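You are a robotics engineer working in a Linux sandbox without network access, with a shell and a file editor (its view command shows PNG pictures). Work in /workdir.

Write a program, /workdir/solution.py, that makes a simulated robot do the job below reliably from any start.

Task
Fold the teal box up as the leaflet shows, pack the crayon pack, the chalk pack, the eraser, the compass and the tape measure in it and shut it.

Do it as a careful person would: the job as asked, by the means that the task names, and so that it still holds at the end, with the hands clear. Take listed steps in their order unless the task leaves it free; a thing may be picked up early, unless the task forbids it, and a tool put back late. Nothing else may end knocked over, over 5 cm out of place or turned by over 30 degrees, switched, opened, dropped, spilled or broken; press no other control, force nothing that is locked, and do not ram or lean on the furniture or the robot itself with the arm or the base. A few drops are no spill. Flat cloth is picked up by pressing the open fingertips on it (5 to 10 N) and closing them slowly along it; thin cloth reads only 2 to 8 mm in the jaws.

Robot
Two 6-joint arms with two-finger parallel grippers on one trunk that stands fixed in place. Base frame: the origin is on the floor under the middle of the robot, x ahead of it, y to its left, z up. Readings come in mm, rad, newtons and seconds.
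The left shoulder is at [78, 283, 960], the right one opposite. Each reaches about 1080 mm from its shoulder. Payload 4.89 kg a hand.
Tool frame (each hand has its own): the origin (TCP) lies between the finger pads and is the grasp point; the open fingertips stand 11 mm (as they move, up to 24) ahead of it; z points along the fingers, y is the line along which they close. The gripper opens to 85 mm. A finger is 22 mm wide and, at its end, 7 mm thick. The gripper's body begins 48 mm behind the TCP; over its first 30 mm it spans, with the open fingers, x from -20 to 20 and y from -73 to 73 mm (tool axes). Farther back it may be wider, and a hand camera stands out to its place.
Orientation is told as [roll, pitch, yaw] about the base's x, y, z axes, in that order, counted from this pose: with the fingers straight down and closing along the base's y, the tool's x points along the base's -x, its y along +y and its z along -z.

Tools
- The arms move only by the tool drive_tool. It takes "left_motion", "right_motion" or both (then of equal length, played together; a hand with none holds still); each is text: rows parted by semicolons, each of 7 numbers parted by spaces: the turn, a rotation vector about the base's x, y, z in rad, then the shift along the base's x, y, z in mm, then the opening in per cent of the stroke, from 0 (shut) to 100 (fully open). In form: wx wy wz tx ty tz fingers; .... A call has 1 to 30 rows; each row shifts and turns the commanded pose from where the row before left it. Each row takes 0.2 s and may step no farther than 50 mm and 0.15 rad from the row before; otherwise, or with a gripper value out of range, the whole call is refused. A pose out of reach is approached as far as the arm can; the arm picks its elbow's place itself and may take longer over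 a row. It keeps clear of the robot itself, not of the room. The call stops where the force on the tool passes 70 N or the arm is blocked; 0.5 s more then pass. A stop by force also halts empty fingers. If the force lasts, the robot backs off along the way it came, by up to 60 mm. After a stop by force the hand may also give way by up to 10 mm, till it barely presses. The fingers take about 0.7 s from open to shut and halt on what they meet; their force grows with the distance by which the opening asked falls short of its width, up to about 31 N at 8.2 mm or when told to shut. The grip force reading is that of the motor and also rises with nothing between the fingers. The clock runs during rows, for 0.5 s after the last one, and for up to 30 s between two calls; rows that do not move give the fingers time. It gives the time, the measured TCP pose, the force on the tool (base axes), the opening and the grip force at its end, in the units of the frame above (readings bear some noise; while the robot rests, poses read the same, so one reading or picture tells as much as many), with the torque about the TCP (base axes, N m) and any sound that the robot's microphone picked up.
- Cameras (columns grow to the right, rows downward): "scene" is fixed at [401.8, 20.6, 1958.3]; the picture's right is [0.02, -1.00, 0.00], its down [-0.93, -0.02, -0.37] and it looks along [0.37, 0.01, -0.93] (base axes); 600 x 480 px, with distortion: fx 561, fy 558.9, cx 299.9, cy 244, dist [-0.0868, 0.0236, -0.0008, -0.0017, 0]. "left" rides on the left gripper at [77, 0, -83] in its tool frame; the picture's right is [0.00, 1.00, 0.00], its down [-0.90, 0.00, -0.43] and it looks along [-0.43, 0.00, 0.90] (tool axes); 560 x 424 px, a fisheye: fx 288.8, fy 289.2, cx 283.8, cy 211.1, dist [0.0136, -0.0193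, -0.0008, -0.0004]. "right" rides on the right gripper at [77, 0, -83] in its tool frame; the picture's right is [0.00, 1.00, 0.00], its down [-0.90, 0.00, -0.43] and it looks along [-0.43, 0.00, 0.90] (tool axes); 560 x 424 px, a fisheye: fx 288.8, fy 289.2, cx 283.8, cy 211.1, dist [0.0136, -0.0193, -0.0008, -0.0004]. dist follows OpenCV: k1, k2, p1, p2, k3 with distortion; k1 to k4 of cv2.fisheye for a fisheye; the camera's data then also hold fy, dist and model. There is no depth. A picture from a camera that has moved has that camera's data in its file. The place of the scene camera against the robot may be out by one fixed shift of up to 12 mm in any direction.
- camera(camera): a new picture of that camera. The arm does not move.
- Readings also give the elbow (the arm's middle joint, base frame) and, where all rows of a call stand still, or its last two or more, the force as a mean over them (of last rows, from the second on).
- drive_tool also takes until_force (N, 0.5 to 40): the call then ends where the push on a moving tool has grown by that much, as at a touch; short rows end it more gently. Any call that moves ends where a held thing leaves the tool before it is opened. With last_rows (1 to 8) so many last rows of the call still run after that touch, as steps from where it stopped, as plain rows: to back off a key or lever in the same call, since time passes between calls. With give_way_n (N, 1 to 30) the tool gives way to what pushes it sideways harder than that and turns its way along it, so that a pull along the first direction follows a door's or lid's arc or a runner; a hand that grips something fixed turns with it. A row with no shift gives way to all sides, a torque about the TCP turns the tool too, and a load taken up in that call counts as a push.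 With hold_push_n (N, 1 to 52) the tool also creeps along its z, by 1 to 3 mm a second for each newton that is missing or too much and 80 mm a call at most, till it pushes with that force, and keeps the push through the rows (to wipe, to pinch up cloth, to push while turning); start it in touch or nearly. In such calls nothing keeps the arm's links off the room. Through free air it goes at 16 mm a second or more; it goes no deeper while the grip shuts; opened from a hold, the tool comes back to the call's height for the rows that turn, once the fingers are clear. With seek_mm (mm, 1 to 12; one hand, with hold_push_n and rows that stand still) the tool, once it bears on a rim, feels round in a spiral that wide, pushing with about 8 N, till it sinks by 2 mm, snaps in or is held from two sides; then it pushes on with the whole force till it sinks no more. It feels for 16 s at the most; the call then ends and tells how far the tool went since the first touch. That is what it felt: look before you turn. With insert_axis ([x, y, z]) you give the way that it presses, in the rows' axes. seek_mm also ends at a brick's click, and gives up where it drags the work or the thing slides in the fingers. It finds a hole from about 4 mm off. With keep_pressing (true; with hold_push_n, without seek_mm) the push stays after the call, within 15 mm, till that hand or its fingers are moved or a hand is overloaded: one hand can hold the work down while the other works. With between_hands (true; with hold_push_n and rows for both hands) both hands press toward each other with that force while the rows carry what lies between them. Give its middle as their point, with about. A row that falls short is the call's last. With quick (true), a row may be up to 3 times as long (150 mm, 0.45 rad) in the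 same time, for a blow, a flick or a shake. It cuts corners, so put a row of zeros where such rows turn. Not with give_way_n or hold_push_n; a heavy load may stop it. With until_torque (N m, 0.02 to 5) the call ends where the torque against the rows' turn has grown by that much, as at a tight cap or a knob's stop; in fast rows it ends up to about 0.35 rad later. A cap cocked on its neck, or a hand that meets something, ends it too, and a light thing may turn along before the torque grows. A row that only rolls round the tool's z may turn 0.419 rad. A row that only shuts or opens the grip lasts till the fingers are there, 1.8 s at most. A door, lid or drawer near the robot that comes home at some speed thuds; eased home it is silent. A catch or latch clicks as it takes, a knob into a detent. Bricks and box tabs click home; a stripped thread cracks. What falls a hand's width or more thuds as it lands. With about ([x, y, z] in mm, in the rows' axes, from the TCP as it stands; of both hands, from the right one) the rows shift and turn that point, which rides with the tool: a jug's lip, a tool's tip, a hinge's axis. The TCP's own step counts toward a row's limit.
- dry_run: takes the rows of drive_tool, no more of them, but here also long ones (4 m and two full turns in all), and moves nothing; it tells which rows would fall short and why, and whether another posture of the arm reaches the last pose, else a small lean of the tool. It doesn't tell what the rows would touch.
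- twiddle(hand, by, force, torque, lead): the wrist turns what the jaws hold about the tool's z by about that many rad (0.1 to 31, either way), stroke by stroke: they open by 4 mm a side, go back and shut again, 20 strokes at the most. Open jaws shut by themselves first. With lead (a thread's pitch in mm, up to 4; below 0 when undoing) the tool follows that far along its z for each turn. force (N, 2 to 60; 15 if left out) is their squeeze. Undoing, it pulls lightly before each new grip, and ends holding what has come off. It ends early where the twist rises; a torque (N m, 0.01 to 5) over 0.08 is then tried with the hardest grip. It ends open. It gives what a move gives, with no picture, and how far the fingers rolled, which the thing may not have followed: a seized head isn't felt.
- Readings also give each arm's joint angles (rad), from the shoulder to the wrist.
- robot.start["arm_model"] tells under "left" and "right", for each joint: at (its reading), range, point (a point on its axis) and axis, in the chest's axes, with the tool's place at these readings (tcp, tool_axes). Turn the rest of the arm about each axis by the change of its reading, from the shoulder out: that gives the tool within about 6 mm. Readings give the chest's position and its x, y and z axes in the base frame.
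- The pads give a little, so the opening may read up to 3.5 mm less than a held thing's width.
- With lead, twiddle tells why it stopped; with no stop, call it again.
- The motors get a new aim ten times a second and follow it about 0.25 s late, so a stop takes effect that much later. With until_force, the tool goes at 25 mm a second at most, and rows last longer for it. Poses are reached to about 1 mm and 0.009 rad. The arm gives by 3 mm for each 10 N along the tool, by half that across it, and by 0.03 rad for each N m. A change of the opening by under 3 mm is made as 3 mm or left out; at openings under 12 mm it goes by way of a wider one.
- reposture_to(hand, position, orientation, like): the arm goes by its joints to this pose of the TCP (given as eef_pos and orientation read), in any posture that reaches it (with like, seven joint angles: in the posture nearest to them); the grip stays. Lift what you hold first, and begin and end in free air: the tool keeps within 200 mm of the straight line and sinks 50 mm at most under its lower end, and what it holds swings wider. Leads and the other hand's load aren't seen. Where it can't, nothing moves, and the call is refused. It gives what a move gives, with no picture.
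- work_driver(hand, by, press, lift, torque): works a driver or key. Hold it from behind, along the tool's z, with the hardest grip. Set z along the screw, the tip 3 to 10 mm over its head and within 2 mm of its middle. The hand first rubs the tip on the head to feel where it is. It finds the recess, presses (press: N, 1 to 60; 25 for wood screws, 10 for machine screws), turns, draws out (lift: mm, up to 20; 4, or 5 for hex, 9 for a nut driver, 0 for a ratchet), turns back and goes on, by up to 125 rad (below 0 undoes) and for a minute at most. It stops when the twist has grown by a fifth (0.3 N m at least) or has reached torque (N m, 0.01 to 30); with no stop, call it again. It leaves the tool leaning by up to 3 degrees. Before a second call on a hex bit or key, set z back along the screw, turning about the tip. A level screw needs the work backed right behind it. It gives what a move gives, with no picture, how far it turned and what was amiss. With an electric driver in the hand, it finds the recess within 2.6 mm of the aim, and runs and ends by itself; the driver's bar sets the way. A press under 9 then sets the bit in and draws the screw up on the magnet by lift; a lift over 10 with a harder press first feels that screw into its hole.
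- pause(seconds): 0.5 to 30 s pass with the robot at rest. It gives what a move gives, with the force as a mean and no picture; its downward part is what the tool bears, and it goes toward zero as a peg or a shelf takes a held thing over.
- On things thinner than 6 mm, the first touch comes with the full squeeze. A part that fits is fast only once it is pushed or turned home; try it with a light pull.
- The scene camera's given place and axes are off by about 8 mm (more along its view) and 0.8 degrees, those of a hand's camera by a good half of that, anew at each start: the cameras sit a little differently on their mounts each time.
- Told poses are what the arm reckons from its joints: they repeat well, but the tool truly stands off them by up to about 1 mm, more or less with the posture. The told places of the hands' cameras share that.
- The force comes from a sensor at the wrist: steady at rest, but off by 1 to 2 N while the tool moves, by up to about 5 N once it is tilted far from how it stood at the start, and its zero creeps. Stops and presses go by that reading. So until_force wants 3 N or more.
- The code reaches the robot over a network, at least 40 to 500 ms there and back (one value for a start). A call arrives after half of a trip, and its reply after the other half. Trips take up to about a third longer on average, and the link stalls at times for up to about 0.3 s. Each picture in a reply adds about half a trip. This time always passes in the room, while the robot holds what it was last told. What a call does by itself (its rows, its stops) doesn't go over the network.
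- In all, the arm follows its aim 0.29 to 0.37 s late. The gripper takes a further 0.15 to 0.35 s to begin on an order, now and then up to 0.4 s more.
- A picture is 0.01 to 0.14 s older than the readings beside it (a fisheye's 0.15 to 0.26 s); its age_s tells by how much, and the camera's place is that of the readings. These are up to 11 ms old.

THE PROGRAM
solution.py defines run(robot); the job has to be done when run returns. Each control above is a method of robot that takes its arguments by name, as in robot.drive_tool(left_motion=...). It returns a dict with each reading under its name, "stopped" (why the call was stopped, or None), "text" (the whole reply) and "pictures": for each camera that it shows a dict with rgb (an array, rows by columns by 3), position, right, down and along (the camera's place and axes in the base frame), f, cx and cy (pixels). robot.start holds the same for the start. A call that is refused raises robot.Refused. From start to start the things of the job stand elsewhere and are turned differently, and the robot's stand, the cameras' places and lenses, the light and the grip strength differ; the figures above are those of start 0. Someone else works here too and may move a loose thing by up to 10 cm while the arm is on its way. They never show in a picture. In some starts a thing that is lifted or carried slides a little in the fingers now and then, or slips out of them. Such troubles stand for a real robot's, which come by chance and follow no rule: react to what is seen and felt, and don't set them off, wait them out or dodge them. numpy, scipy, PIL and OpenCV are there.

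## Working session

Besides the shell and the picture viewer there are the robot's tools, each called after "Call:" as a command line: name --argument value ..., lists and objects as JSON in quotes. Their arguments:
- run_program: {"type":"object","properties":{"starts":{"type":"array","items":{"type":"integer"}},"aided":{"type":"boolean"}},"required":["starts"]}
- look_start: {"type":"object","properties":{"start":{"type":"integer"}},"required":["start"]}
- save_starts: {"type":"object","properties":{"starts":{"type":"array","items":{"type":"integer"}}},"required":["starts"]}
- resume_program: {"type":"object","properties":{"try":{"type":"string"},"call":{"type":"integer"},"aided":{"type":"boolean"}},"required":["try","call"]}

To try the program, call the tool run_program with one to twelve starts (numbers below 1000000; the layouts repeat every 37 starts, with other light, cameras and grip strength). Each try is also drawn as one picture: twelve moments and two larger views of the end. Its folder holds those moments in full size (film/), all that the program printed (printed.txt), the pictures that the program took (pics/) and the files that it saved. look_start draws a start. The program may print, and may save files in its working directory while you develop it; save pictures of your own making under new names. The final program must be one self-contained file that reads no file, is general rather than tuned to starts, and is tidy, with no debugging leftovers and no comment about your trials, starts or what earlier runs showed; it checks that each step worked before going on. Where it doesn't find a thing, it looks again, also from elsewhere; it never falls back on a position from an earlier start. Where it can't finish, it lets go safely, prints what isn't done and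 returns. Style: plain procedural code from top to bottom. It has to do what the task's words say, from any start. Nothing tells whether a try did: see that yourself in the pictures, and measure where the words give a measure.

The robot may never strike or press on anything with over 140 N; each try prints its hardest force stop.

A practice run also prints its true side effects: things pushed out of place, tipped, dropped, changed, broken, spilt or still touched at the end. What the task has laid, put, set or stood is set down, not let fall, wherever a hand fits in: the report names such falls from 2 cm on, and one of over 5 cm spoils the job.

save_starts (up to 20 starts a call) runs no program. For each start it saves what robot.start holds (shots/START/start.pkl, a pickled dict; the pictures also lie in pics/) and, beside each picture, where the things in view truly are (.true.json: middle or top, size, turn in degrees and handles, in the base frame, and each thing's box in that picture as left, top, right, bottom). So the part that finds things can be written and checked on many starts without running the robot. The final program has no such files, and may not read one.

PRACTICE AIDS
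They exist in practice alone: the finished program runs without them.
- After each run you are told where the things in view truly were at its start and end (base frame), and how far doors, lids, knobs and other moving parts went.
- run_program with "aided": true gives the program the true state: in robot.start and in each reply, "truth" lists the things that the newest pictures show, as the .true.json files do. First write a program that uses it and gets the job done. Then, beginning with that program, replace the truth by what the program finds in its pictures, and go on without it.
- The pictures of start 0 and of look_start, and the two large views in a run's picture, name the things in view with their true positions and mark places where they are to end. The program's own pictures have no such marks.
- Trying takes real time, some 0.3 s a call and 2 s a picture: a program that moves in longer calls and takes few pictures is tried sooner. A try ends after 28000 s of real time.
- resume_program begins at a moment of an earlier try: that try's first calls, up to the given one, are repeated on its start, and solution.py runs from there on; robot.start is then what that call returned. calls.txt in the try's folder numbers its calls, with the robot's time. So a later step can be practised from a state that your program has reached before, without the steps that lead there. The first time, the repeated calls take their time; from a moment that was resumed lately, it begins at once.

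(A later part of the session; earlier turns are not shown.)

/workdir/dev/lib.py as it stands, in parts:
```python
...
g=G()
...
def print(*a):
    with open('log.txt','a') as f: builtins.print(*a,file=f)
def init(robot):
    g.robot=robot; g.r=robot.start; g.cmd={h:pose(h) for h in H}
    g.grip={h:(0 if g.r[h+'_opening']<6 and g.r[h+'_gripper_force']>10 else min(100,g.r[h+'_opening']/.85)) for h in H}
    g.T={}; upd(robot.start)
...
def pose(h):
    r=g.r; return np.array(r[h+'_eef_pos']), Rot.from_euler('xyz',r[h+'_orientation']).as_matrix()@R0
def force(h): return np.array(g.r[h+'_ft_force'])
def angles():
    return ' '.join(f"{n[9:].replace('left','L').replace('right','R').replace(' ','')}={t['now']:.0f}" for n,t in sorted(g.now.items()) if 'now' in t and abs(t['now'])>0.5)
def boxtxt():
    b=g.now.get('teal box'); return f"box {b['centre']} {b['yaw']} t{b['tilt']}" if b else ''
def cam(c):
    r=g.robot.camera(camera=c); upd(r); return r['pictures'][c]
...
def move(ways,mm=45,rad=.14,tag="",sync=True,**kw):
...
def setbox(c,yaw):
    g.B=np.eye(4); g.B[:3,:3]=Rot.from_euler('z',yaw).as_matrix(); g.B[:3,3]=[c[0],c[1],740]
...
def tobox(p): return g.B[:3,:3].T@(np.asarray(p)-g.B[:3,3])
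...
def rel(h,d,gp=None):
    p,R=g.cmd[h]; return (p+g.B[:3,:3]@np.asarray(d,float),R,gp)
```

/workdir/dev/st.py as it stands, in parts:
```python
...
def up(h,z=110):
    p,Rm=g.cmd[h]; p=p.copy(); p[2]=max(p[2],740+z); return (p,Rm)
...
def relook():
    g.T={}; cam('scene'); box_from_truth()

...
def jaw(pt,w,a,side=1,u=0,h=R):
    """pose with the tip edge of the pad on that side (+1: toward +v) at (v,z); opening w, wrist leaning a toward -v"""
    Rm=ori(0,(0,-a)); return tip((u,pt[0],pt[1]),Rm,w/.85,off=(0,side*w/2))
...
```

```bash
cd /workdir; ls; cat solution.py; echo ------; cat dev/lib.py; echo ------; cat dev/st.py
```

```text
dev
pics
runs
shots
solution.py
start0
v
import sys; sys.path.insert(0,'/workdir/dev')
from st import *
def run(robot):
    init(robot); setbox((764.6,-52.3),.15*D); g.grip[R]=0
    Rr=lean(R,35); Rl=lean(L,42)
    p=pose(R)[0]+g.cmd[R][1][:,2]*24.5; tp=tobox(p); print(tp)
    move({R:[tip(tp+np.array([0,-2,-4]),Rr)]},tag='lean',sync=False)
    move({L:[rel(L,(0,0,15))]},tag=None); g.cmd[L]=(pose(L)[0],g.cmd[L][1])
    def at(f,pre=2,dz=0,r=33):
        f=f*D; n=np.array([0,np.cos(f),-np.sin(f)])
        return corner(np.array([0,-71.4+r*np.sin(f),50+r*np.cos(f)+dz])+n*(pre-1.5),Rl,[n])
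    move({L:[tip((0,20,55),Rl),tip((0,-25,60),Rl),at(105,-3,r=37)]},tag='over')
    cam('left')
    for f in (118,130): move({L:[at(f,r=35)]},tag=f'f{f}',sync=False)
    move({R:[tip((0,-70,58),Rr),tip((0,-82,55),Rr)]},tag='shift')
    move({R:[tip(np.array((0,-79.3,50.6))+5*np.array([0,np.sin(35*D),-np.cos(35*D)]),Rr)]},tag='back',sync=False)
    for f,pre,dz in ((145,2,0),(155,2,1),(163,3,3),(171,4,5),(178,6,6),(180,9,5),(180,9,0),(180,9,-4),(180,9,-8)):
        move({L:[at(f,pre,dz)]},tag=f'f{f},{pre},{dz}',sync=False); say(); print('     R',force(R))
    cam('right');cam('left')
    move({L:[at(180,0,0),at(150,-5),tip((0,0,80),Rl)]},tag='off');say()
    move({R:[up(R,150)]},tag='up')
    cam('right'); relook()
------
import numpy as np, cv2, time
from scipy.spatial.transform import Rotation as Rot
np.set_printoptions(precision=1,suppress=True,linewidth=200)
R0=np.diag([-1.,1,-1]); D=np.pi/180
H=('left','right')
class G: pass
g=G()
import builtins
def print(*a):
    with open('log.txt','a') as f: builtins.print(*a,file=f)
def init(robot):
    g.robot=robot; g.r=robot.start; g.cmd={h:pose(h) for h in H}
    g.grip={h:(0 if g.r[h+'_opening']<6 and g.r[h+'_gripper_force']>10 else min(100,g.r[h+'_opening']/.85)) for h in H}
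    g.T={}; upd(robot.start)
def upd(r):
    t=r.get('truth')
    if t:
        if isinstance(t,dict): t=t['things']
        g.now={x['name']:x for x in t}
        for x in t: g.T[x['name']]=x
def pose(h):
    r=g.r; return np.array(r[h+'_eef_pos']), Rot.from_euler('xyz',r[h+'_orientation']).as_matrix()@R0
def force(h): return np.array(g.r[h+'_ft_force'])
def angles():
    return ' '.join(f"{n[9:].replace('left','L').replace('right','R').replace(' ','')}={t['now']:.0f}" for n,t in sorted(g.now.items()) if 'now' in t and abs(t['now'])>0.5)
def boxtxt():
    b=g.now.get('teal box'); return f"box {b['centre']} {b['yaw']} t{b['tilt']}" if b else ''
def cam(c):
    r=g.robot.camera(camera=c); upd(r); return r['pictures'][c]
def tiplen(gp):
    o=gp*.85
    return float(np.interp(o,[0,20,40,60,85],[24.5,24,22,18.5,11]))
def steps(h,way,mm,rad):
    p,R=g.cmd[h]; gp=g.grip[h]; out=[]
    for w in way:
        p1,R1=w[0],w[1]; gp=w[2] if len(w)>2 and w[2] is not None else gp
        out.append((np.asarray(p1,float)-p,Rot.from_matrix(R1@R.T).as_rotvec(),gp)); p,R=np.asarray(p1,float),R1
    return out
def move(ways,mm=45,rad=.14,tag="",sync=True,**kw):
    S={h:steps(h,w,mm,rad) for h,w in ways.items()}
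    n=len(next(iter(S.values()))); rows={h:[] for h in S}
    for i in range(n):
        k=int(max(max(np.linalg.norm(S[h][i][0])/mm,np.linalg.norm(S[h][i][1])/rad) for h in S)-1e-6)+1
        for h in S:
            d,w,gp=S[h][i]; rows[h]+=[np.r_[w/k,d/k,gp]]*k
    N=len(next(iter(rows.values()))); ok=True
    for a in range(0,N,30):
        r=g.robot.drive_tool(**{h+'_motion':';'.join(' '.join(f'{x:.5f}' for x in row) for row in rows[h][a:a+30]) for h in rows},**kw)
        g.r=r; upd(r)
        short=[l for l in r['text'].split('\n') if not l.startswith(('left_','right_','chest','clock','left joints','right joints'))]
        for h in rows:
            for row in rows[h][a:a+30]:
                p,R=g.cmd[h]; g.cmd[h]=(p+row[3:6],Rot.from_rotvec(row[:3]).as_matrix()@R); g.grip[h]=row[6]
        if r['stopped'] or any('out of reach' in s for s in short):
            for h in rows: g.cmd[h]=pose(h)
            ok=False; break
    for h in rows:
        if np.linalg.norm(pose(h)[0]-g.cmd[h][0])>3 and np.linalg.norm(force(h))<3 and sync: g.cmd[h]=(pose(h)[0],g.cmd[h][1])
    if 'hold_push_n' in kw or 'give_way_n' in kw:
        for h in rows: g.cmd[h]=pose(h)
    if tag is not None:
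        print(f"[{g.r['clock']:.0f}] {tag}",*[f"{h[0]}: p{tobox(pose(h)[0])} e{pose(h)[0]-g.cmd[h][0]} F{g.B[:3,:3].T@force(h)} o{g.r[h+'_opening']}" for h in ways],angles(),boxtxt(),*[x[:110].replace('the force on the tool changed by as much as was asked; the commanded pose now lies on the row','UF')[:90] for x in short])
    return ok
def setbox(c,yaw):
    g.B=np.eye(4); g.B[:3,:3]=Rot.from_euler('z',yaw).as_matrix(); g.B[:3,3]=[c[0],c[1],740]
def box_from_truth():
    T=g.T; b=T['teal box inside']; c=np.array(b['top'][:2]); a=b['yaw']*D
    ref={'teal box lid flap':(0,266),'teal box lid':(0,123),'teal box inner wall':(0,-133),'teal box left lid wing':(-97,194.7),'teal box right lid wing':(97,194.7),'teal box left back ear':(-126.2,71.6),'teal box right back ear':(126.2,71.6),'teal box left front ear':(-126.2,-75),'teal box right front ear':(126.2,-75),'teal box back wall':(0,75),'teal box front wall':(0,-78.2),'teal box wall top':(0,-126.2),'teal box left side':(-101.3,-1.7),'teal box right side':(101.3,-1.7)}
    A=[(0,0),(0,-1.6)];Bq=[c,T['teal box']['centre'][:2]]
    for n,v in ref.items():
        if n in T and abs(T[n]['pivot'][2]-741.2)<1: A.append(v);Bq.append(T[n]['pivot'][:2])
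    A=np.array(A,float);Bq=np.array(Bq,float); a0=A-A.mean(0); b0=Bq-Bq.mean(0)
    if len(A)>3: a=np.arctan2((a0[:,0]*b0[:,1]-a0[:,1]*b0[:,0]).sum(),(a0*b0).sum())
    R=np.array([[np.cos(a),-np.sin(a)],[np.sin(a),np.cos(a)]]); c=Bq.mean(0)-R@A.mean(0)
    setbox(c,a); print('box',c,a/D,len(A))
def tobox(p): return g.B[:3,:3].T@(np.asarray(p)-g.B[:3,3])
def W(p): return g.B[:3,:3]@np.asarray(p,float)+g.B[:3,3]
def ori(yaw=0,lean=(0,0)):
    """box frame; yaw deg about own axis; lean: wrist leans toward (du,dv), length = degrees"""
    return g.B[:3,:3]@Rot.from_rotvec(np.array([-lean[1],lean[0],0])*D).as_matrix()@Rot.from_euler('z',yaw*D).as_matrix()@R0
def tip(p,R,gp=0,off=(0,0)):
    """pose that puts the tool point (off x, off y, tip) at box point p"""
    return (W(p)-R@np.array([off[0],off[1],tiplen(gp)]),R,gp)
def rel(h,d,gp=None):
    p,R=g.cmd[h]; return (p+g.B[:3,:3]@np.asarray(d,float),R,gp)
------
from lib import *
Z=np.array([0,0,1.]); U=np.array([1.,0,0]); V=np.array([0,1.,0])
L,R='left','right'
def lean(h,a,du=0,yaw=0): return ori(yaw,(du,a if h==L else -a))
def corner(p,Rm,dirs,gp=0):
    """pose with the shut fingertip reaching just to box point p along each of dirs (orthogonal)"""
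    Rb=g.B[:3,:3].T@Rm; p=np.array(p,float)
    for n in dirs:
        n=np.asarray(n,float); p=p-n*(11*abs(n@Rb[:,0])+6*abs(n@Rb[:,1]))
    return tip(p,Rm,gp)
def up(h,z=110):
    p,Rm=g.cmd[h]; p=p.copy(); p[2]=max(p[2],740+z); return (p,Rm)
def hold(h,u,v,F=45,a=30,du=0):
    Rm=lean(h,a,du)
    move({h:[up(h),corner((u,v,90),Rm,[-Z]),corner((u,v,5),Rm,[-Z])]},tag=None)
    move({h:[g.cmd[h]]*6},hold_push_n=F,keep_pressing=True,insert_axis=[0,0,-1],tag='hold')
def wait(s):
    if s>=.5: g.r=g.robot.pause(seconds=s); upd(g.r)
def arcpt(H0,out,Lp,th,Rm,pre=0,h=7):
    c,s=np.cos(th*D),np.sin(th*D)
    if th<=60: a,z=Lp*c+1.5*s-pre,max(.5,1.5+Lp*s-1.5*c-h)
    else: r=Lp-8; a,z=r*c+1.5*s+max(0,c)*8,1.5+r*s-1.5*c
    return corner(H0+out*a+Z*z,Rm,[-out,-Z])
def crack(h,H0,out,Lp,Rm,F=22,th=33):
    H0=np.array(H0,float)
    move({h:[up(h),corner(H0+out*(Lp+5)+Z*80,Rm,[-out,-Z]),corner(H0+out*(Lp+5)+Z*4,Rm,[-out,-Z])]},tag=None)
    move({h:[rel(h,(0,0,-8))]},mm=2,until_force=4,tag='table')
    move({h:[rel(h,-out*5-Z*.7)]},tag=None)
    p0=g.cmd[h][0]; Bm=g.B[:3,:3]
    way=[g.cmd[h]]*5+[(p0+Bm@(-out*Lp*(1-np.cos(t*D))+Z*(Lp*np.sin(t*D)+2)),Rm) for t in np.linspace(th/6,th,6)]
    move({h:way},hold_push_n=F,insert_axis=list(Bm@-out),tag='crack')
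    move({h:[rel(h,out*4-Z*5),corner(H0+out*(Lp+5)+Z*8,Rm,[-out,-Z]),corner(H0+out*(Lp+4)+Z*.5,Rm,[-out,-Z])]},tag='released')
def bend(h,H0,out,Lp,Rm,over,dwell,th0=8):
    H0=np.array(H0,float)
    ths=list(np.arange(th0,60,6))+list(np.linspace(60,over,9))
    move({h:[arcpt(H0,out,Lp,t,Rm,pre=3) for t in ths]},tag='bent')
    wait(dwell); print('  dwelt',angles(),force(h))
    move({h:[arcpt(H0,out,Lp,t,Rm) for t in np.linspace(over,65,5)]+[up(h,100)]*0},tag=None)
    move({h:[up(h,100)]},tag='free')
def ear(h,su,sv,over,dwell,Rm,z=26,r=42):
    H0=np.array([su*101.3,-75 if sv<0 else 71.5,z])
    def at(t,rr=r):
        d=sv*V*np.cos(t*D)-su*U*np.sin(t*D); n=-sv*V*np.sin(t*D)-su*U*np.cos(t*D)
        return corner(H0+d*rr-n*1.5,Rm,[n])
    s=at(-48)
    move({h:[up(h),(s[0]+Z*70,Rm,0),s]},tag=None)
    move({h:[at(t) for t in np.linspace(-30,over,15)]},tag='ear')
    wait(dwell); print('  dwelt',angles())
    move({h:[at(t) for t in np.linspace(over,60,5)]},tag=None)
    move({h:[up(h,100)]},tag='free')
def drag(c,yaw):
    way={}; pts={R:(0,-40),L:(0,215)}
    for h in H:
        Rm=lean(h,20); way[h]=[up(h),corner((*pts[h],60),Rm,[-Z]),corner((*pts[h],6),Rm,[-Z]),corner((*pts[h],0),Rm,[-Z])]
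    move(way,tag='dragdown')
    c0=g.B[:2,3].copy(); y0=np.arctan2(g.B[1,0],g.B[0,0]); way={h:[] for h in H}
    for t in np.linspace(0,1,13)[1:]:
        setbox(c0+(np.array(c)-c0)*t,y0+(yaw-y0)*t)
        for h in H: way[h].append(corner((*pts[h],0),lean(h,20),[-Z]))
    move(way,tag='dragged')
    move({h:[up(h,150)] for h in H},tag=None)
def relook():
    g.T={}; cam('scene'); box_from_truth()

def park(h,z=150):
    move({h:[up(h,z)]},tag=None)
    p,Rm=g.cmd[h]; v=330 if h==L else -230
    move({h:[tip((-20,v,z),lean(h,10))]},tag=None)

def liftchain(h,H0,out,Lp,Rm,F=8,th=40):
    H0=np.array(H0,float)
    move({h:[up(h),corner(H0+out*(Lp+5)+Z*80,Rm,[-out,-Z]),corner(H0+out*(Lp+5)+Z*4,Rm,[-out,-Z])]},tag=None)
    move({h:[rel(h,(0,0,-8))]},mm=2,until_force=4,tag='table')
    move({h:[rel(h,-out*4-Z*.7)]},tag='at')
    p0=g.cmd[h][0]; Bm=g.B[:3,:3]
    way=[g.cmd[h]]*5+[(p0+Bm@(-out*Lp*(1-np.cos(t*D))+Z*(Lp*np.sin(t*D))),Rm) for t in np.linspace(th/8,th,8)]
    move({h:way},hold_push_n=F,insert_axis=list(Bm@-out),tag='lift')
def jaw(pt,w,a,side=1,u=0,h=R):
    """pose with the tip edge of the pad on that side (+1: toward +v) at (v,z); opening w, wrist leaning a toward -v"""
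    Rm=ori(0,(0,-a)); return tip((u,pt[0],pt[1]),Rm,w/.85,off=(0,side*w/2))
def liftchain(h,H0,out,Lp,Rm,F=11,th=42,n=8,trace=False):
    H0=np.array(H0,float); Bm=g.B[:3,:3]
    move({h:[up(h),corner(H0+out*(Lp+6)+Z*80,Rm,[-out,-Z]),corner(H0+out*(Lp+6)+Z*5,Rm,[-out,-Z]),corner(H0+out*(Lp+6)-Z*.3,Rm,[-out,-Z]),corner(H0+out*(Lp-2)-Z*.3,Rm,[-out,-Z])]},tag='at',sync=False)
    for k in range(4):
        f=force(h)@(Bm@out)
        if f>F-2: break
        move({h:[rel(h,-out*min(4,(F-f)/2))]},tag='more',sync=False)
    p0=g.cmd[h][0]
    way=[(p0+Bm@(-out*Lp*(1-np.cos(t*D))+Z*(Lp*np.sin(t*D))),Rm) for t in np.linspace(th/n,th,n)]
    if trace:
        for w in way: move({h:[w]},tag='lift',sync=False)
    else: move({h:way},tag='lift',sync=False)
def crack2(h,H0,out,Lp,Rm,F=20,th=48,n=8,trace=False):
    H0=np.array(H0,float); Bm=g.B[:3,:3]
    move({h:[up(h),corner(H0+out*(Lp+6)+Z*80,Rm,[-out,-Z]),corner(H0+out*(Lp+6)+Z*5,Rm,[-out,-Z]),*[corner(H0+out*(Lp+6)-Z*.8,Rm,[-out,-Z])]*4,corner(H0+out*(Lp)-Z*.8,Rm,[-out,-Z]),corner(H0+out*(Lp-7)-Z*.8,Rm,[-out,-Z])]},tag='at',sync=False)
    for k in range(4):
        f=force(h)@(Bm@out)
        if f>F-3: break
        move({h:[rel(h,-out*min(5,(F-f)/2))]},tag='more',sync=False)
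    p0=g.cmd[h][0]; r=Lp-F/2.9
    way=[(p0+Bm@(-out*r*(1-np.cos(t*D))+Z*(r*np.sin(t*D))),Rm) for t in np.linspace(th/n,th,n)]
    if trace:
        for w in way: move({h:[w]},tag='crack',sync=False)
    else: move({h:way},tag='crack',sync=False)
    move({h:[rel(h,(out*np.cos(th*D)+Z*np.sin(th*D))*14),corner(H0+out*(Lp+8)+Z*30,Rm,[-out,-Z]),corner(H0+out*(Lp+6)+Z*.5,Rm,[-out,-Z])]},tag='released')

def front_up():
    Rm=ori(90); H0=np.array((0,-78.2,0)); out=-V; h=R
    crack2(R,(0,-133,0),out,45,Rm,F=20,th=55)
    move({h:[corner(H0+out*(98*np.cos(t*D)-3)+Z*(98*np.sin(t*D)-9),Rm,[V,-Z]) for t in (8,14,20,27,34,41,48,55)]+[corner((0,v,z),Rm,[V,-Z]) for v,z in ((-120,76),(-100,79),(-82,80))]},tag='up')
    move({R:[jaw((-84,78),0,25)]},tag='turned')
def nudge(h,su,Rm,th=89):
    n=-su*U; a=101.3+1.5+40*np.cos(th*D)
    move({h:[up(h),corner((su*120,-5,100),Rm,[n,-Z]),corner((su*120,-5,36),Rm,[n,-Z]),corner((su*110,-5,36),Rm,[n,-Z]),*[corner((su*(a-.5),-5,36),Rm,[n,-Z])]*3]},tag='nudge')
    move({h:[corner((su*115,-5,36),Rm,[n,-Z]),up(h)]},tag='nudged')
def topcrease(trace=True):
    Rm=lean(R,25)
    def at(t,e,r,pre):
        f=(t+e)*D; n=np.array([0,np.cos(f),-np.sin(f)])
        P=np.array([0,-78+6.8*np.sin(t*D)+r*np.sin(f),49.5+6.8*np.cos(t*D)+r*np.cos(f)])
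        return corner(P+n*(pre-1.5),Rm,[n])
    move({R:[corner((0,-92,68),Rm,[V])]},tag='low')
    for t,e,pre in ((0,20,0),(10,25,3),(20,28,5),(35,28,6),(50,28,6),(65,28,6),(80,25,7),(90,20,7)):
        move({R:[at(t,e,13,pre)]},tag=f'top{t}',sync=False)
    wait(2)
def say():
    t=g.r['text'].split('chest axes')[-1].split(']]')[-1].strip()
    if t: print('   ',t[:200])
def roll():
    move({R:[jaw((-62,58),0,20),jaw((-56,66),0,10),jaw((-54,67),0,0)]},tag='slid')
    move({R:[jaw((-54,67),w,0) for w in (15,30,45,60,60,60)]},tag='opened')
    move({R:[jaw((-50,66),60,12),jaw((-44,63),56,25)]},tag='tilted')
    for v,z,w,a in ((-39,52,47,25),(-40,42,44,24),(-43,33,40,22),(-48,26,34,18),(-55,21,26,12),(-62,18,18,5)):
        move({R:[jaw((v,z),w,a)]},tag=f'roll{v},{z}',sync=False); say()
    cam('right'); cam('left')
    p=jaw((-79.7,17),13,0,-1)
    move({R:[p]*2},tag='13'); say()
    p=jaw((-79.7,17),9,0,-1)
    move({R:[(p[0],p[1],0)]*4},tag='pinch'); say()
```

View /workdir/v/a.png

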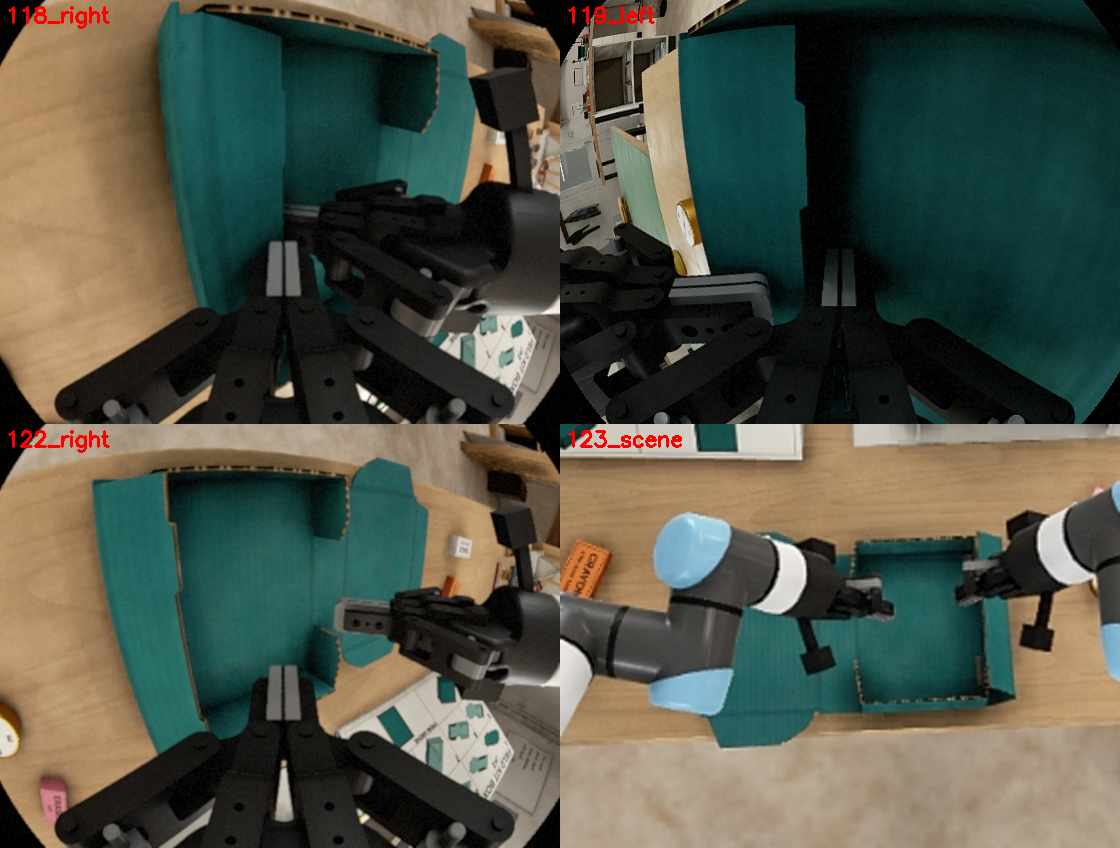

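```bash
cd /workdir; cat dev/l; ls runs; tail -32 runs/021_start3/log.txt | sed -E 's/[LR](back|front)ear=[0-9-]+ //g; s/[LR]side=[0-9-]+ //g' | cut -c1-220; echo; cat runs/026_start3/log.txt | sed -E 's/[LR](back|front)ear=[0-9-]+ //g; s/[LR]side=[0-9-]+ //g' | cut -c1-200
```

```text
#!/bin/bash
cat $(ls -d /workdir/runs/* | tail -${2:-1} | head -1)/log.txt | sed -E "s/${1:-XXXX}//g; s/ t0//; s/, 741.0\]/]/; s/stopped in row.*changed by.*/UF/" | sed -E "s/ e\[[^]]*\]| o0.0//g; s/backear/be/g; s/frontear/fe/g; s/ +/ /g; s/box \[([0-9]+).0, ([0-9-]+).0\]/@\1,\2/" | grep -v "^box" | grep -v "^ *$" | cut -c1-${W:-230}
003_start3
004_start3
005_start3
006_start3
007_start3
008_start3
009_start3
010_start3
011_start3
012_start3
013_start3
014_start3
015_start3
016_start3
017_start3
018_start3
019_start3
020_start3
021_start3
022_start3
023_start3
024_start3
025_start3
026_start3
027_start3
028_start3
029_start3
[100] ear l: p[-70.5  43.1  50.4] e[0.4 0.3 0.1] F[0.3 1.4 0.6] o0.0 box [762.0, -56.0, 741.0] 0.0 t0
  dwelt Rside=84
[106] free l: p[-71.4 106.8  99.7] e[-0.4  0.4 -0.3] F[ 0.3  0.8 -0.2] o0.0 box [762.0, -56.0, 741.0] 0.0 t0
[113] ear l: p[70.7 42.8 50.8] e[-0.2  0.   0.5] F[-0.6  1.1  0.5] o0.0 box [762.0, -56.0, 741.0] 0.0 t0
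  dwelt Rside=85
[120] free l: p[ 71.1 106.8 100.3] e[0.1 0.4 0.3] F[-0.2  0.7 -0.4] o0.0 box [762.0, -56.0, 741.0] 0.0 t0
box [762.3 -53.9] 0.3136938076774992 7
[130] hold l: p[-0.3 59.  24.1] e[0. 0. 0.] F[-7.5  2.1 29.5] o0.0 box [763.0, -56.0, 741.0] 0.0 t0
box [762.6 -54.7] 0.24834881153578497 8
[133] at r: p[  -0.7 -187.7   24.6] e[-0.7 -5.7  0.9] F[  0.8 -17.5   2.1] o0.0 box [764.0, -55.0, 741.0] 0.0 t0
[136] crack r: p[   0.2 -170.1   60.8] e[ 0.2 -4.3  5.9] F[ -0.8 -15.1  11. ] o0.0 innerwall=38 walltop=14 box [764.0, -53.0, 741.0] 0.0 t0
[138] released r: p[   0.3 -193.9   24.5] e[ 0.3  1.1 -0.5] F[0.9 0.1 0. ] o0.0 innerwall=15 walltop=1 box [764.0, -53.0, 741.0] 0.0 t0
[141] up r: p[  0.1 -91.7 105.9] e[0.1 1.3 1.4] F[ 1.2 -2.2  2.5] o0.0 frontwall=72 innerwall=30 walltop=11 box [764.0, -54.0, 741.0] 0.0 t0
[144] turned r: p[  0.  -93.7 100. ] e[ 0.   0.7 -0.2] F[ 0.4 -0.9 -0.3] o0.0 frontwall=79 innerwall=22 walltop=7 box [764.0, -54.0, 741.0] 0.0 t0
[146] roll-78,80 r: p[  -0.3 -112.4   83.5] e[-0.3  0.6 -0.6] F[ 0.7 -0.9 -1.1] o60.1 frontwall=85 innerwall=20 walltop=5 box [764.0, -54.0, 741.0] 0.0 t0
[147] roll-65,81 r: p[ -0.1 -99.8  84.2] e[-0.1  0.2 -0.9] F[ 0.8 -1.3 -0.6] o60.5 frontwall=91 innerwall=22 walltop=7 box [764.0, -54.0, 741.0] 0.0 t0
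[148] roll-55,77 r: p[  0.2 -89.7  81.7] e[0.2 0.3 0.6] F[-1.1 -1.9  1.9] o61.1 frontwall=91 innerwall=28 walltop=11 box [764.0, -54.0, 741.0] 0.0 t0
[150] roll-47,70 r: p[  0.7 -79.9  77.3] e[0.7 1.4 2.5] F[-0.5 -0.9  5.1] o60.5 frontwall=91 innerwall=36 walltop=16 box [764.0, -54.0, 741.0] 0.0 t0
[152] roll-42,62 r: p[  1.  -73.7  70.7] e[1.  1.1 2.4] F[-0.1 -1.1  5.8] o56.4 frontwall=91 innerwall=44 walltop=27 box [764.0, -54.0, 741.0] 0.0 t0
[154] roll-39,54 r: p[  1.  -68.7  64.7] e[1.  1.5 2.9] F[-0.7 -0.2  6.2] o52.7 frontwall=91 innerwall=50 walltop=36 box [765.0, -54.0, 741.0] 0.0 t0
[155] roll-39,44 r: p[  1.  -64.8  59.6] e[1.  2.6 3.4] F[-1.5  1.5  8. ] o48.4 frontwall=91 innerwall=73 walltop=33 box [765.0, -54.0, 741.0] 0.0 t0
[157] roll-41,35 r: p[  1.  -63.6  57.5] e[1.  2.  5.4] F[-0.4 -0.2 11.4] o44.3 frontwall=88 innerwall=91 walltop=30 box [765.0, -54.0, 741.0] 0.0 t0
[159] roll-44,28 r: p[  1.  -62.3  55.4] e[1.  2.5 7.2] F[-0.8  1.8 13.7] o41.9 frontwall=88 innerwall=100 walltop=30 box [765.0, -54.0, 741.0] 0.0 t0
[160] roll-48,22 r: p[  1.  -61.3  53.9] e[1.  2.7 9.1] F[-5.3  0.  18.6] o39.1 frontwall=89 innerwall=107 walltop=32 box [765.0, -54.0, 741.0] 0.0 t0
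[162] close26 r: p[  1.3 -63.9  53.7] e[ 1.3  2.8 10.3] F[-5.2 -1.6 20.5] o32.5 frontwall=89 innerwall=114 walltop=38 box [765.0, -54.0, 741.0] 0.0 t0
[164] close20 r: p[  0.7 -67.8  45.8] e[0. 0. 0.] F[-1.2 -0.6  1.3] o19.5 frontwall=90 innerwall=120 walltop=39 box [765.0, -54.0, 741.0] 0.0 t0 stopped in row 1 (right hand): the held thing left the tool; the commanded 
[166] close14 r: p[  0.9 -69.9  44. ] e[ 0.9  2.8 -0.1] F[1.9 6.2 0.3] o15.2 frontwall=90 innerwall=124 walltop=43 box [765.0, -54.0, 741.0] 0.0 t0
[168] pinch r: p[  0.6 -73.7  43.1] e[ 0.6  1.5 -1.2] F[1.8 4.8 0.1] o9.3 frontwall=91 innerwall=122 walltop=57 box [765.0, -55.0, 741.0] 0.0 t0
: [[1.0, 0.0, 0.0007], [0.0, 1.0, -0.0001], [-0.0007, 0.0001, 1.0]]
[171] open r: p[  0.2 -73.3  43.4] e[ 0.2  1.9 -0.9] F[-1.1  2.1  1. ] o34.4 frontwall=89 innerwall=111 walltop=45 box [765.0, -55.0, 741.0] 0.0 t0
[173] up r: p[ -0.3 -76.  149.9] e[-0.3 -0.8 -0.1] F[ 0.5  0.1 -0.3] o34.1 frontwall=52 innerwall=71 walltop=28 box [765.0, -55.0, 741.0] 0.0 t0
box [764.7 -53.5] 0.111474413491778 7

[173] slid r: p[ -0.2 -55.1  86.1] e[0. 0. 0.] F[ 0.4 -1.4  1.3] o0.0 frontwall=83 innerwall=24 walltop=59 box [765.0, -54.0, 741.0] 0.0 t0
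[175] opened r: p[ -0.  -83.8  84.9] e[-0.   0.2 -0.6] F[1.1 0.1 1.8] o60.1 frontwall=71 innerwall=26 walltop=65 box [765.0, -54.0, 741.0] 0.0 t0
[178] tilted r: p[  0.3 -77.8  67. ] e[ 0.3 -0.3 -1.6] F[2.  0.7 1.1] o56.1 frontwall=76 innerwall=27 walltop=67 box [765.0, -54.0, 741.0] 0.0 t0
[180] roll-39,52 r: p[  0.  -69.9  59.1] e[ 0.  -0.8 -1.8] F[ 2.3 -1.4  2.4] o48.0 frontwall=83 innerwall=30 walltop=72 box [765.0, -54.0, 741.0] 0.0 t0
[181] roll-40,42 r: p[  0.2 -69.   51.4] e[ 0.2 -0.2 -1.1] F[ 0.1 -0.2  2.6] o44.3 frontwall=87 innerwall=32 walltop=80 box [765.0, -54.0, 741.0] 0.0 t0
[183] roll-43,33 r: p[  0.2 -69.3  45.3] e[0. 0. 0.] F[-0.1 -0.1  1.5] o40.0 frontwall=90 innerwall=35 walltop=88 box [765.0, -54.0, 741.0] 0.0 t0 stopped in row 1 (right hand): the held thing left th
    stopped in row 1 (right hand): the held thing left the tool; the commanded pose is now the measured one
[185] roll-48,26 r: p[  0.6 -71.3  44.4] e[ 0.6 -0.1  2.2] F[0.6 0.4 3.9] o33.2 frontwall=88 innerwall=40 walltop=95 box [765.0, -54.0, 741.0] 0.0 t0
[187] roll-55,21 r: p[  0.6 -72.   42.6] e[0. 0. 0.] F[-0.9  1.6  1.8] o26.4 frontwall=88 innerwall=52 walltop=96 box [765.0, -54.0, 741.0] 0.0 t0 stopped in row 1 (right hand): the held thing left th
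    stopped in row 1 (right hand): the held thing left the tool; the commanded pose is now the measured one
[189] roll-62,18 r: p[  0.4 -72.2  42.8] e[0.4 0.9 1.6] F[2.  3.  3.6] o20.5 frontwall=89 innerwall=63 walltop=96 box [765.0, -54.0, 741.0] 0.0 t0
[191] 13 r: p[  0.4 -70.8  43.8] e[0.4 2.4 2.6] F[0.8 7.5 3.9] o20.5 frontwall=89 innerwall=63 walltop=96 box [765.0, -54.0, 741.0] 0.0 t0
[193] pinch r: p[  0.4 -72.   44. ] e[0.4 3.2 2.7] F[1.3 9.8 5.7] o20.1 frontwall=89 innerwall=67 walltop=93 box [765.0, -55.0, 741.0] 0.0 t0
[196] open r: p[  0.4 -71.1  44.9] e[0. 0. 0.] F[-0.9  2.5  1. ] o25.7 frontwall=88 innerwall=66 walltop=87 box [765.0, -55.0, 741.0] 0.0 t0
[199] open r: p[ -0.2 -72.3  45.2] e[-0.6 -1.2  0.3] F[ 0.4 -0.1  0.1] o85.2 frontwall=51 innerwall=38 walltop=56 box [765.0, -55.0, 741.0] 0.0 t0
[201] up r: p[  0.  -76.  147.1] e[0. 0. 0.] F[ 0.5 -0.1 -0.5] o85.2 frontwall=51 innerwall=38 walltop=56 box [765.0, -55.0, 741.0] 0.0 t0
box [764.7 -53.8] 0.31264427975589865 7
```

```bash
cd /workdir; tail -22 runs/025_start3/log.txt | sed -E 's/[LR](back|front)ear=[0-9-]+ //g; s/[LR]side=[0-9-]+ //g' | cut -c1-200; cat runs/022_start3/solution.py; cat runs/022_start3/log.txt | sed -E 's/[LR](back|front)ear=[0-9-]+ //g; s/[LR]side=[0-9-]+ //g' | cut -c1-200; tail -20 runs/025_start3/calls.txt | cut -c1-100
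```

```text
box [762.6 -54. ] 0.2516839135388989 9
[134] nudge r: p[114.  -14.3  61. ] e[0.  1.  0.3] F[ 1.9  0.3 -1.2] o0.0 box [763.0, -56.0, 741.0] 0.0 t0
[136] nudged r: p[113.5 -14.4 110. ] e[-0.5  0.9  0. ] F[ 0.9  0.4 -1.3] o0.0 box [763.0, -56.0, 741.0] 0.0 t0
[139] nudge r: p[-114.1  -14.6   61.1] e[-0.1  0.7  0.4] F[ 0.3  0.4 -0.8] o0.0 box [763.0, -56.0, 741.0] 0.0 t0
[141] nudged r: p[-113.9  -14.7  110.2] e[0.1 0.6 0.2] F[ 1.1  0.6 -1.3] o0.0 box [763.0, -56.0, 741.0] 0.0 t0
box [763.3 -54.1] 0.14868841277384762 7
[148] at r: p[   1.  -188.    24.6] e[ 1.  -6.   0.9] F[  0.2 -19.3   2.3] o0.0 box [764.0, -54.0, 741.0] 0.0 t0
[150] crack r: p[   1.3 -167.4   57.3] e[ 1.3 -1.6  2.4] F[ 1.  -8.3  4.5] o0.0 innerwall=44 walltop=13 box [764.0, -53.0, 741.0] 0.0 t0
[152] released r: p[   0.9 -193.1   25. ] e[0.9 1.9 0. ] F[ 0.3 -0.2  0.3] o0.0 innerwall=18 walltop=1 box [764.0, -53.0, 741.0] 0.0 t0
[155] up r: p[  1.2 -91.4 107.3] e[1.2 1.6 2.8] F[ 0.4 -2.8  3.6] o0.0 frontwall=66 innerwall=41 walltop=13 box [764.0, -53.0, 741.0] 0.0 t0
[158] turned r: p[  1.2 -93.1 100.5] e[1.1 1.3 0.3] F[-0.2 -1.3  0.2] o0.0 frontwall=77 innerwall=28 walltop=7 box [764.0, -54.0, 741.0] 0.0 t0
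[159] low r: p[   0.9 -106.4   90.5] e[0.9 1.4 0.3] F[ 0.2 -1.1  0.2] o0.0 frontwall=71 innerwall=26 walltop=5 box [764.0, -54.0, 741.0] 0.0 t0
[160] top0 r: p[  1.1 -87.7  92.6] e[ 1.1  1.6 -0.1] F[ 0.6 -1.4 -1.1] o0.0 frontwall=85 innerwall=25 walltop=5 box [764.0, -54.0, 741.0] 0.0 t0
[161] top10 r: p[  0.7 -80.   91.2] e[0.7 1.  1.3] F[ 0.8 -2.   3.4] o0.0 frontwall=90 innerwall=26 walltop=7 box [764.0, -54.0, 741.0] 0.0 t0
[162] top20 r: p[  0.7 -75.6  87.8] e[ 0.7 -0.4  2.3] F[-2.  -4.7  4.4] o0.0 frontwall=91 innerwall=36 walltop=14 box [764.0, -54.0, 741.0] 0.0 t0
[164] top35 r: p[  0.8 -71.4  84. ] e[ 0.8 -0.4  4.6] F[-1.3 -5.4  8.5] o0.0 frontwall=91 innerwall=41 walltop=26 box [765.0, -54.0, 741.0] 0.0 t0
[165] top50 r: p[  0.8 -68.8  80.7] e[0.8 1.  5. ] F[-3.6 -3.1 10.9] o0.0 frontwall=91 innerwall=40 walltop=39 box [765.0, -54.0, 741.0] 0.0 t0
[166] top65 r: p[  0.9 -67.8  78. ] e[0.9 1.5 5.8] F[-2.5 -0.4 11.8] o0.0 frontwall=91 innerwall=38 walltop=51 box [765.0, -54.0, 741.0] 0.0 t0
[167] top80 r: p[  0.8 -67.   73.4] e[0.8 2.6 5.5] F[-1.6  1.6 11.6] o0.0 frontwall=90 innerwall=34 walltop=73 box [765.0, -54.0, 741.0] 0.0 t0
[168] top90 r: p[  0.9 -67.2  72.5] e[0.9 2.6 6.4] F[-2.9  1.3 13.6] o0.0 frontwall=90 innerwall=30 walltop=80 box [765.0, -54.0, 741.0] 0.0 t0
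[172] off r: p[  0.9 -94.8 103.8] e[ 0.9  1.6 -0.4] F[ 1.7  0.5 -0.6] o0.0 frontwall=55 innerwall=21 walltop=47 box [765.0, -54.0, 741.0] 0.0 t0
box [764.7 -52. ] 0.39379266320438217 5
import sys; sys.path.insert(0,'/workdir/dev')
from st import *
def run(robot):
    init(robot); setbox((764.6,-53),.15*D); g.grip[R]=0
    for k in range(6):
        move({R:[rel(R,(0,0,-4))]},tag='down',sync=False); print(g.r['text'].split('chest axes')[-1][70:], [k for k in g.r if 'sound' in k or 'hear' in k])
    move({R:[rel(R,(0,0,12))]},tag='relax',sync=False)
    move({R:[rel(R,(0,0,0),40)]*4},tag='open')
    move({R:[up(R,150)]},tag='up')
    cam('right'); relook()
[170] down r: p[ -1.2 -75.3  43.2] e[ 0.  -0.1  4. ] F[-0.3  5.   3.4] o9.3 frontwall=91 innerwall=121 walltop=58 box [765.0, -55.0, 741.0] 0.0 t0
 []
[171] down r: p[ -1.2 -75.3  43.1] e[ 0.  -0.1  7.9] F[-3.6  1.6 13.7] o9.3 frontwall=90 innerwall=121 walltop=59 box [765.0, -55.0, 741.0] 0.0 t0
 []
[172] down r: p[ -1.1 -75.3  43.1] e[ 0.1 -0.1 11.9] F[-6.5  0.8 20.6] o9.3 frontwall=90 innerwall=120 walltop=59 box [765.0, -55.0, 741.0] 0.0 t0
 []
[173] down r: p[ -1.1 -75.3  43. ] e[ 0.1 -0.1 15.8] F[-7.7  0.3 27.4] o9.3 frontwall=90 innerwall=120 walltop=60 box [765.0, -55.0, 741.0] 0.0 t0
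 []
[174] down r: p[ -1.1 -75.3  42.9] e[ 0.1 -0.1 19.7] F[-10.9  -0.9  37.3] o9.3 frontwall=90 innerwall=120 walltop=60 box [765.0, -55.0, 741.0] 0.0 t0
 []
[175] down r: p[ -1.  -75.5  42.8] e[ 0.2 -0.3 23.6] F[-12.6  -1.5  43.3] o9.3 frontwall=90 innerwall=119 walltop=61 box [765.0, -55.0, 741.0] 0.0 t0
 []
[176] relax r: p[ -0.9 -75.6  42.7] e[ 0.3 -0.4 11.5] F[-4.   3.8 19.9] o9.3 frontwall=90 innerwall=118 walltop=61 box [765.0, -55.0, 741.0] 0.0 t0
[180] open r: p[ -0.3 -75.3  42.9] e[0. 0. 0.] F[1.6 1.5 2. ] o34.4 frontwall=88 innerwall=106 walltop=50 box [765.0, -55.0, 741.0] 0.0 t0
[181] up r: p[ -2.1 -77.3 138.7] e[0. 0. 0.] F[ 0.6  0.2 -0.2] o34.1 frontwall=52 innerwall=71 walltop=34 box [765.0, -55.0, 741.0] 0.0 t0
box [764.8 -53.8] 0.17918016205438422 6
56 140.7 s drive_tool
57 144.1 s drive_tool
58 144.3 s camera
59 147.6 s drive_tool
60 150.1 s drive_tool
61 151.6 s drive_tool
62 154.7 s drive_tool
63 158.0 s drive_tool
64 159.1 s drive_tool
65 160.2 s drive_tool
66 161.3 s drive_tool
67 162.4 s drive_tool
68 163.5 s drive_tool
69 164.6 s drive_tool
70 165.7 s drive_tool
71 166.8 s drive_tool
72 167.9 s drive_tool
73 170.7 s pause
74 172.2 s drive_tool
75 172.5 s camera
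```

```bash
cd /workdir; cat >> dev/st.py <<'E'
def go(ways,tag,**kw):
    for k in range(3):
        if move(ways,tag=None,sync=False,**kw) or 'left the tool' not in str(g.r['stopped']): break
        ways={h:w[-1:] for h,w in ways.items()}
    h=next(iter(ways))
    print(f"[{g.r['clock']:.0f}] {tag} p{tobox(pose(h)[0])} F{g.B[:3,:3].T@force(h)} o{g.r[h+'_opening']}",angles(),boxtxt(),'x%d'%k if k else '',g.r['stopped'] or '')
    t=g.r['text'].split('chest axes')[-1].split(']]')[-1].strip()
    if t and not g.r['stopped']: print('   ',t[:200])
def rollpt(f,r,gap=.3,dz=0):
    a=float(np.interp(f,[110,174],[25,0])); s,c=np.sin(f*D),np.cos(f*D)
    P=(-71.8+r*s-1.5*c,51.8+r*c+1.5*s+dz)
    return jaw(P,(P[0]+79.7+gap)/np.cos(a*D),a)
E
cat > solution.py <<'E'
import sys; sys.path.insert(0,'/workdir/dev')
from st import *
def run(robot):
    init(robot); setbox((764.6,-52.3),.15*D); g.grip[R]=0
    move({R:[jaw((-62,58),0,20),jaw((-56,66),0,10),jaw((-54,67),0,0)]},tag='slid')
    move({R:[jaw((-54,67),w,0) for w in (15,30,45,60,60,60)]},tag='opened')
    move({R:[jaw((-50,66),60,12),jaw((-44,63),56,25)]},tag='tilted')
    for f,r in ((92,33),(105,32.5),(118,32),(130,31),(142,30),(153,29.5),(164,29),(174,29)):
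        go({R:[rollpt(f,r)]*2},f'roll{f}')
    cam('right')
    for k in range(6):
        go({R:[rel(R,(0,0,-3))]},'down')
    cam('right')
    go({R:[rel(R,(0,0,0),0)]*3},'pinch')
    go({R:[rel(R,(0,0,0),100)]*5},'open')
    move({R:[up(R,150)]},tag='up')
    cam('right'); relook()
E
```

```text
(no output)
```

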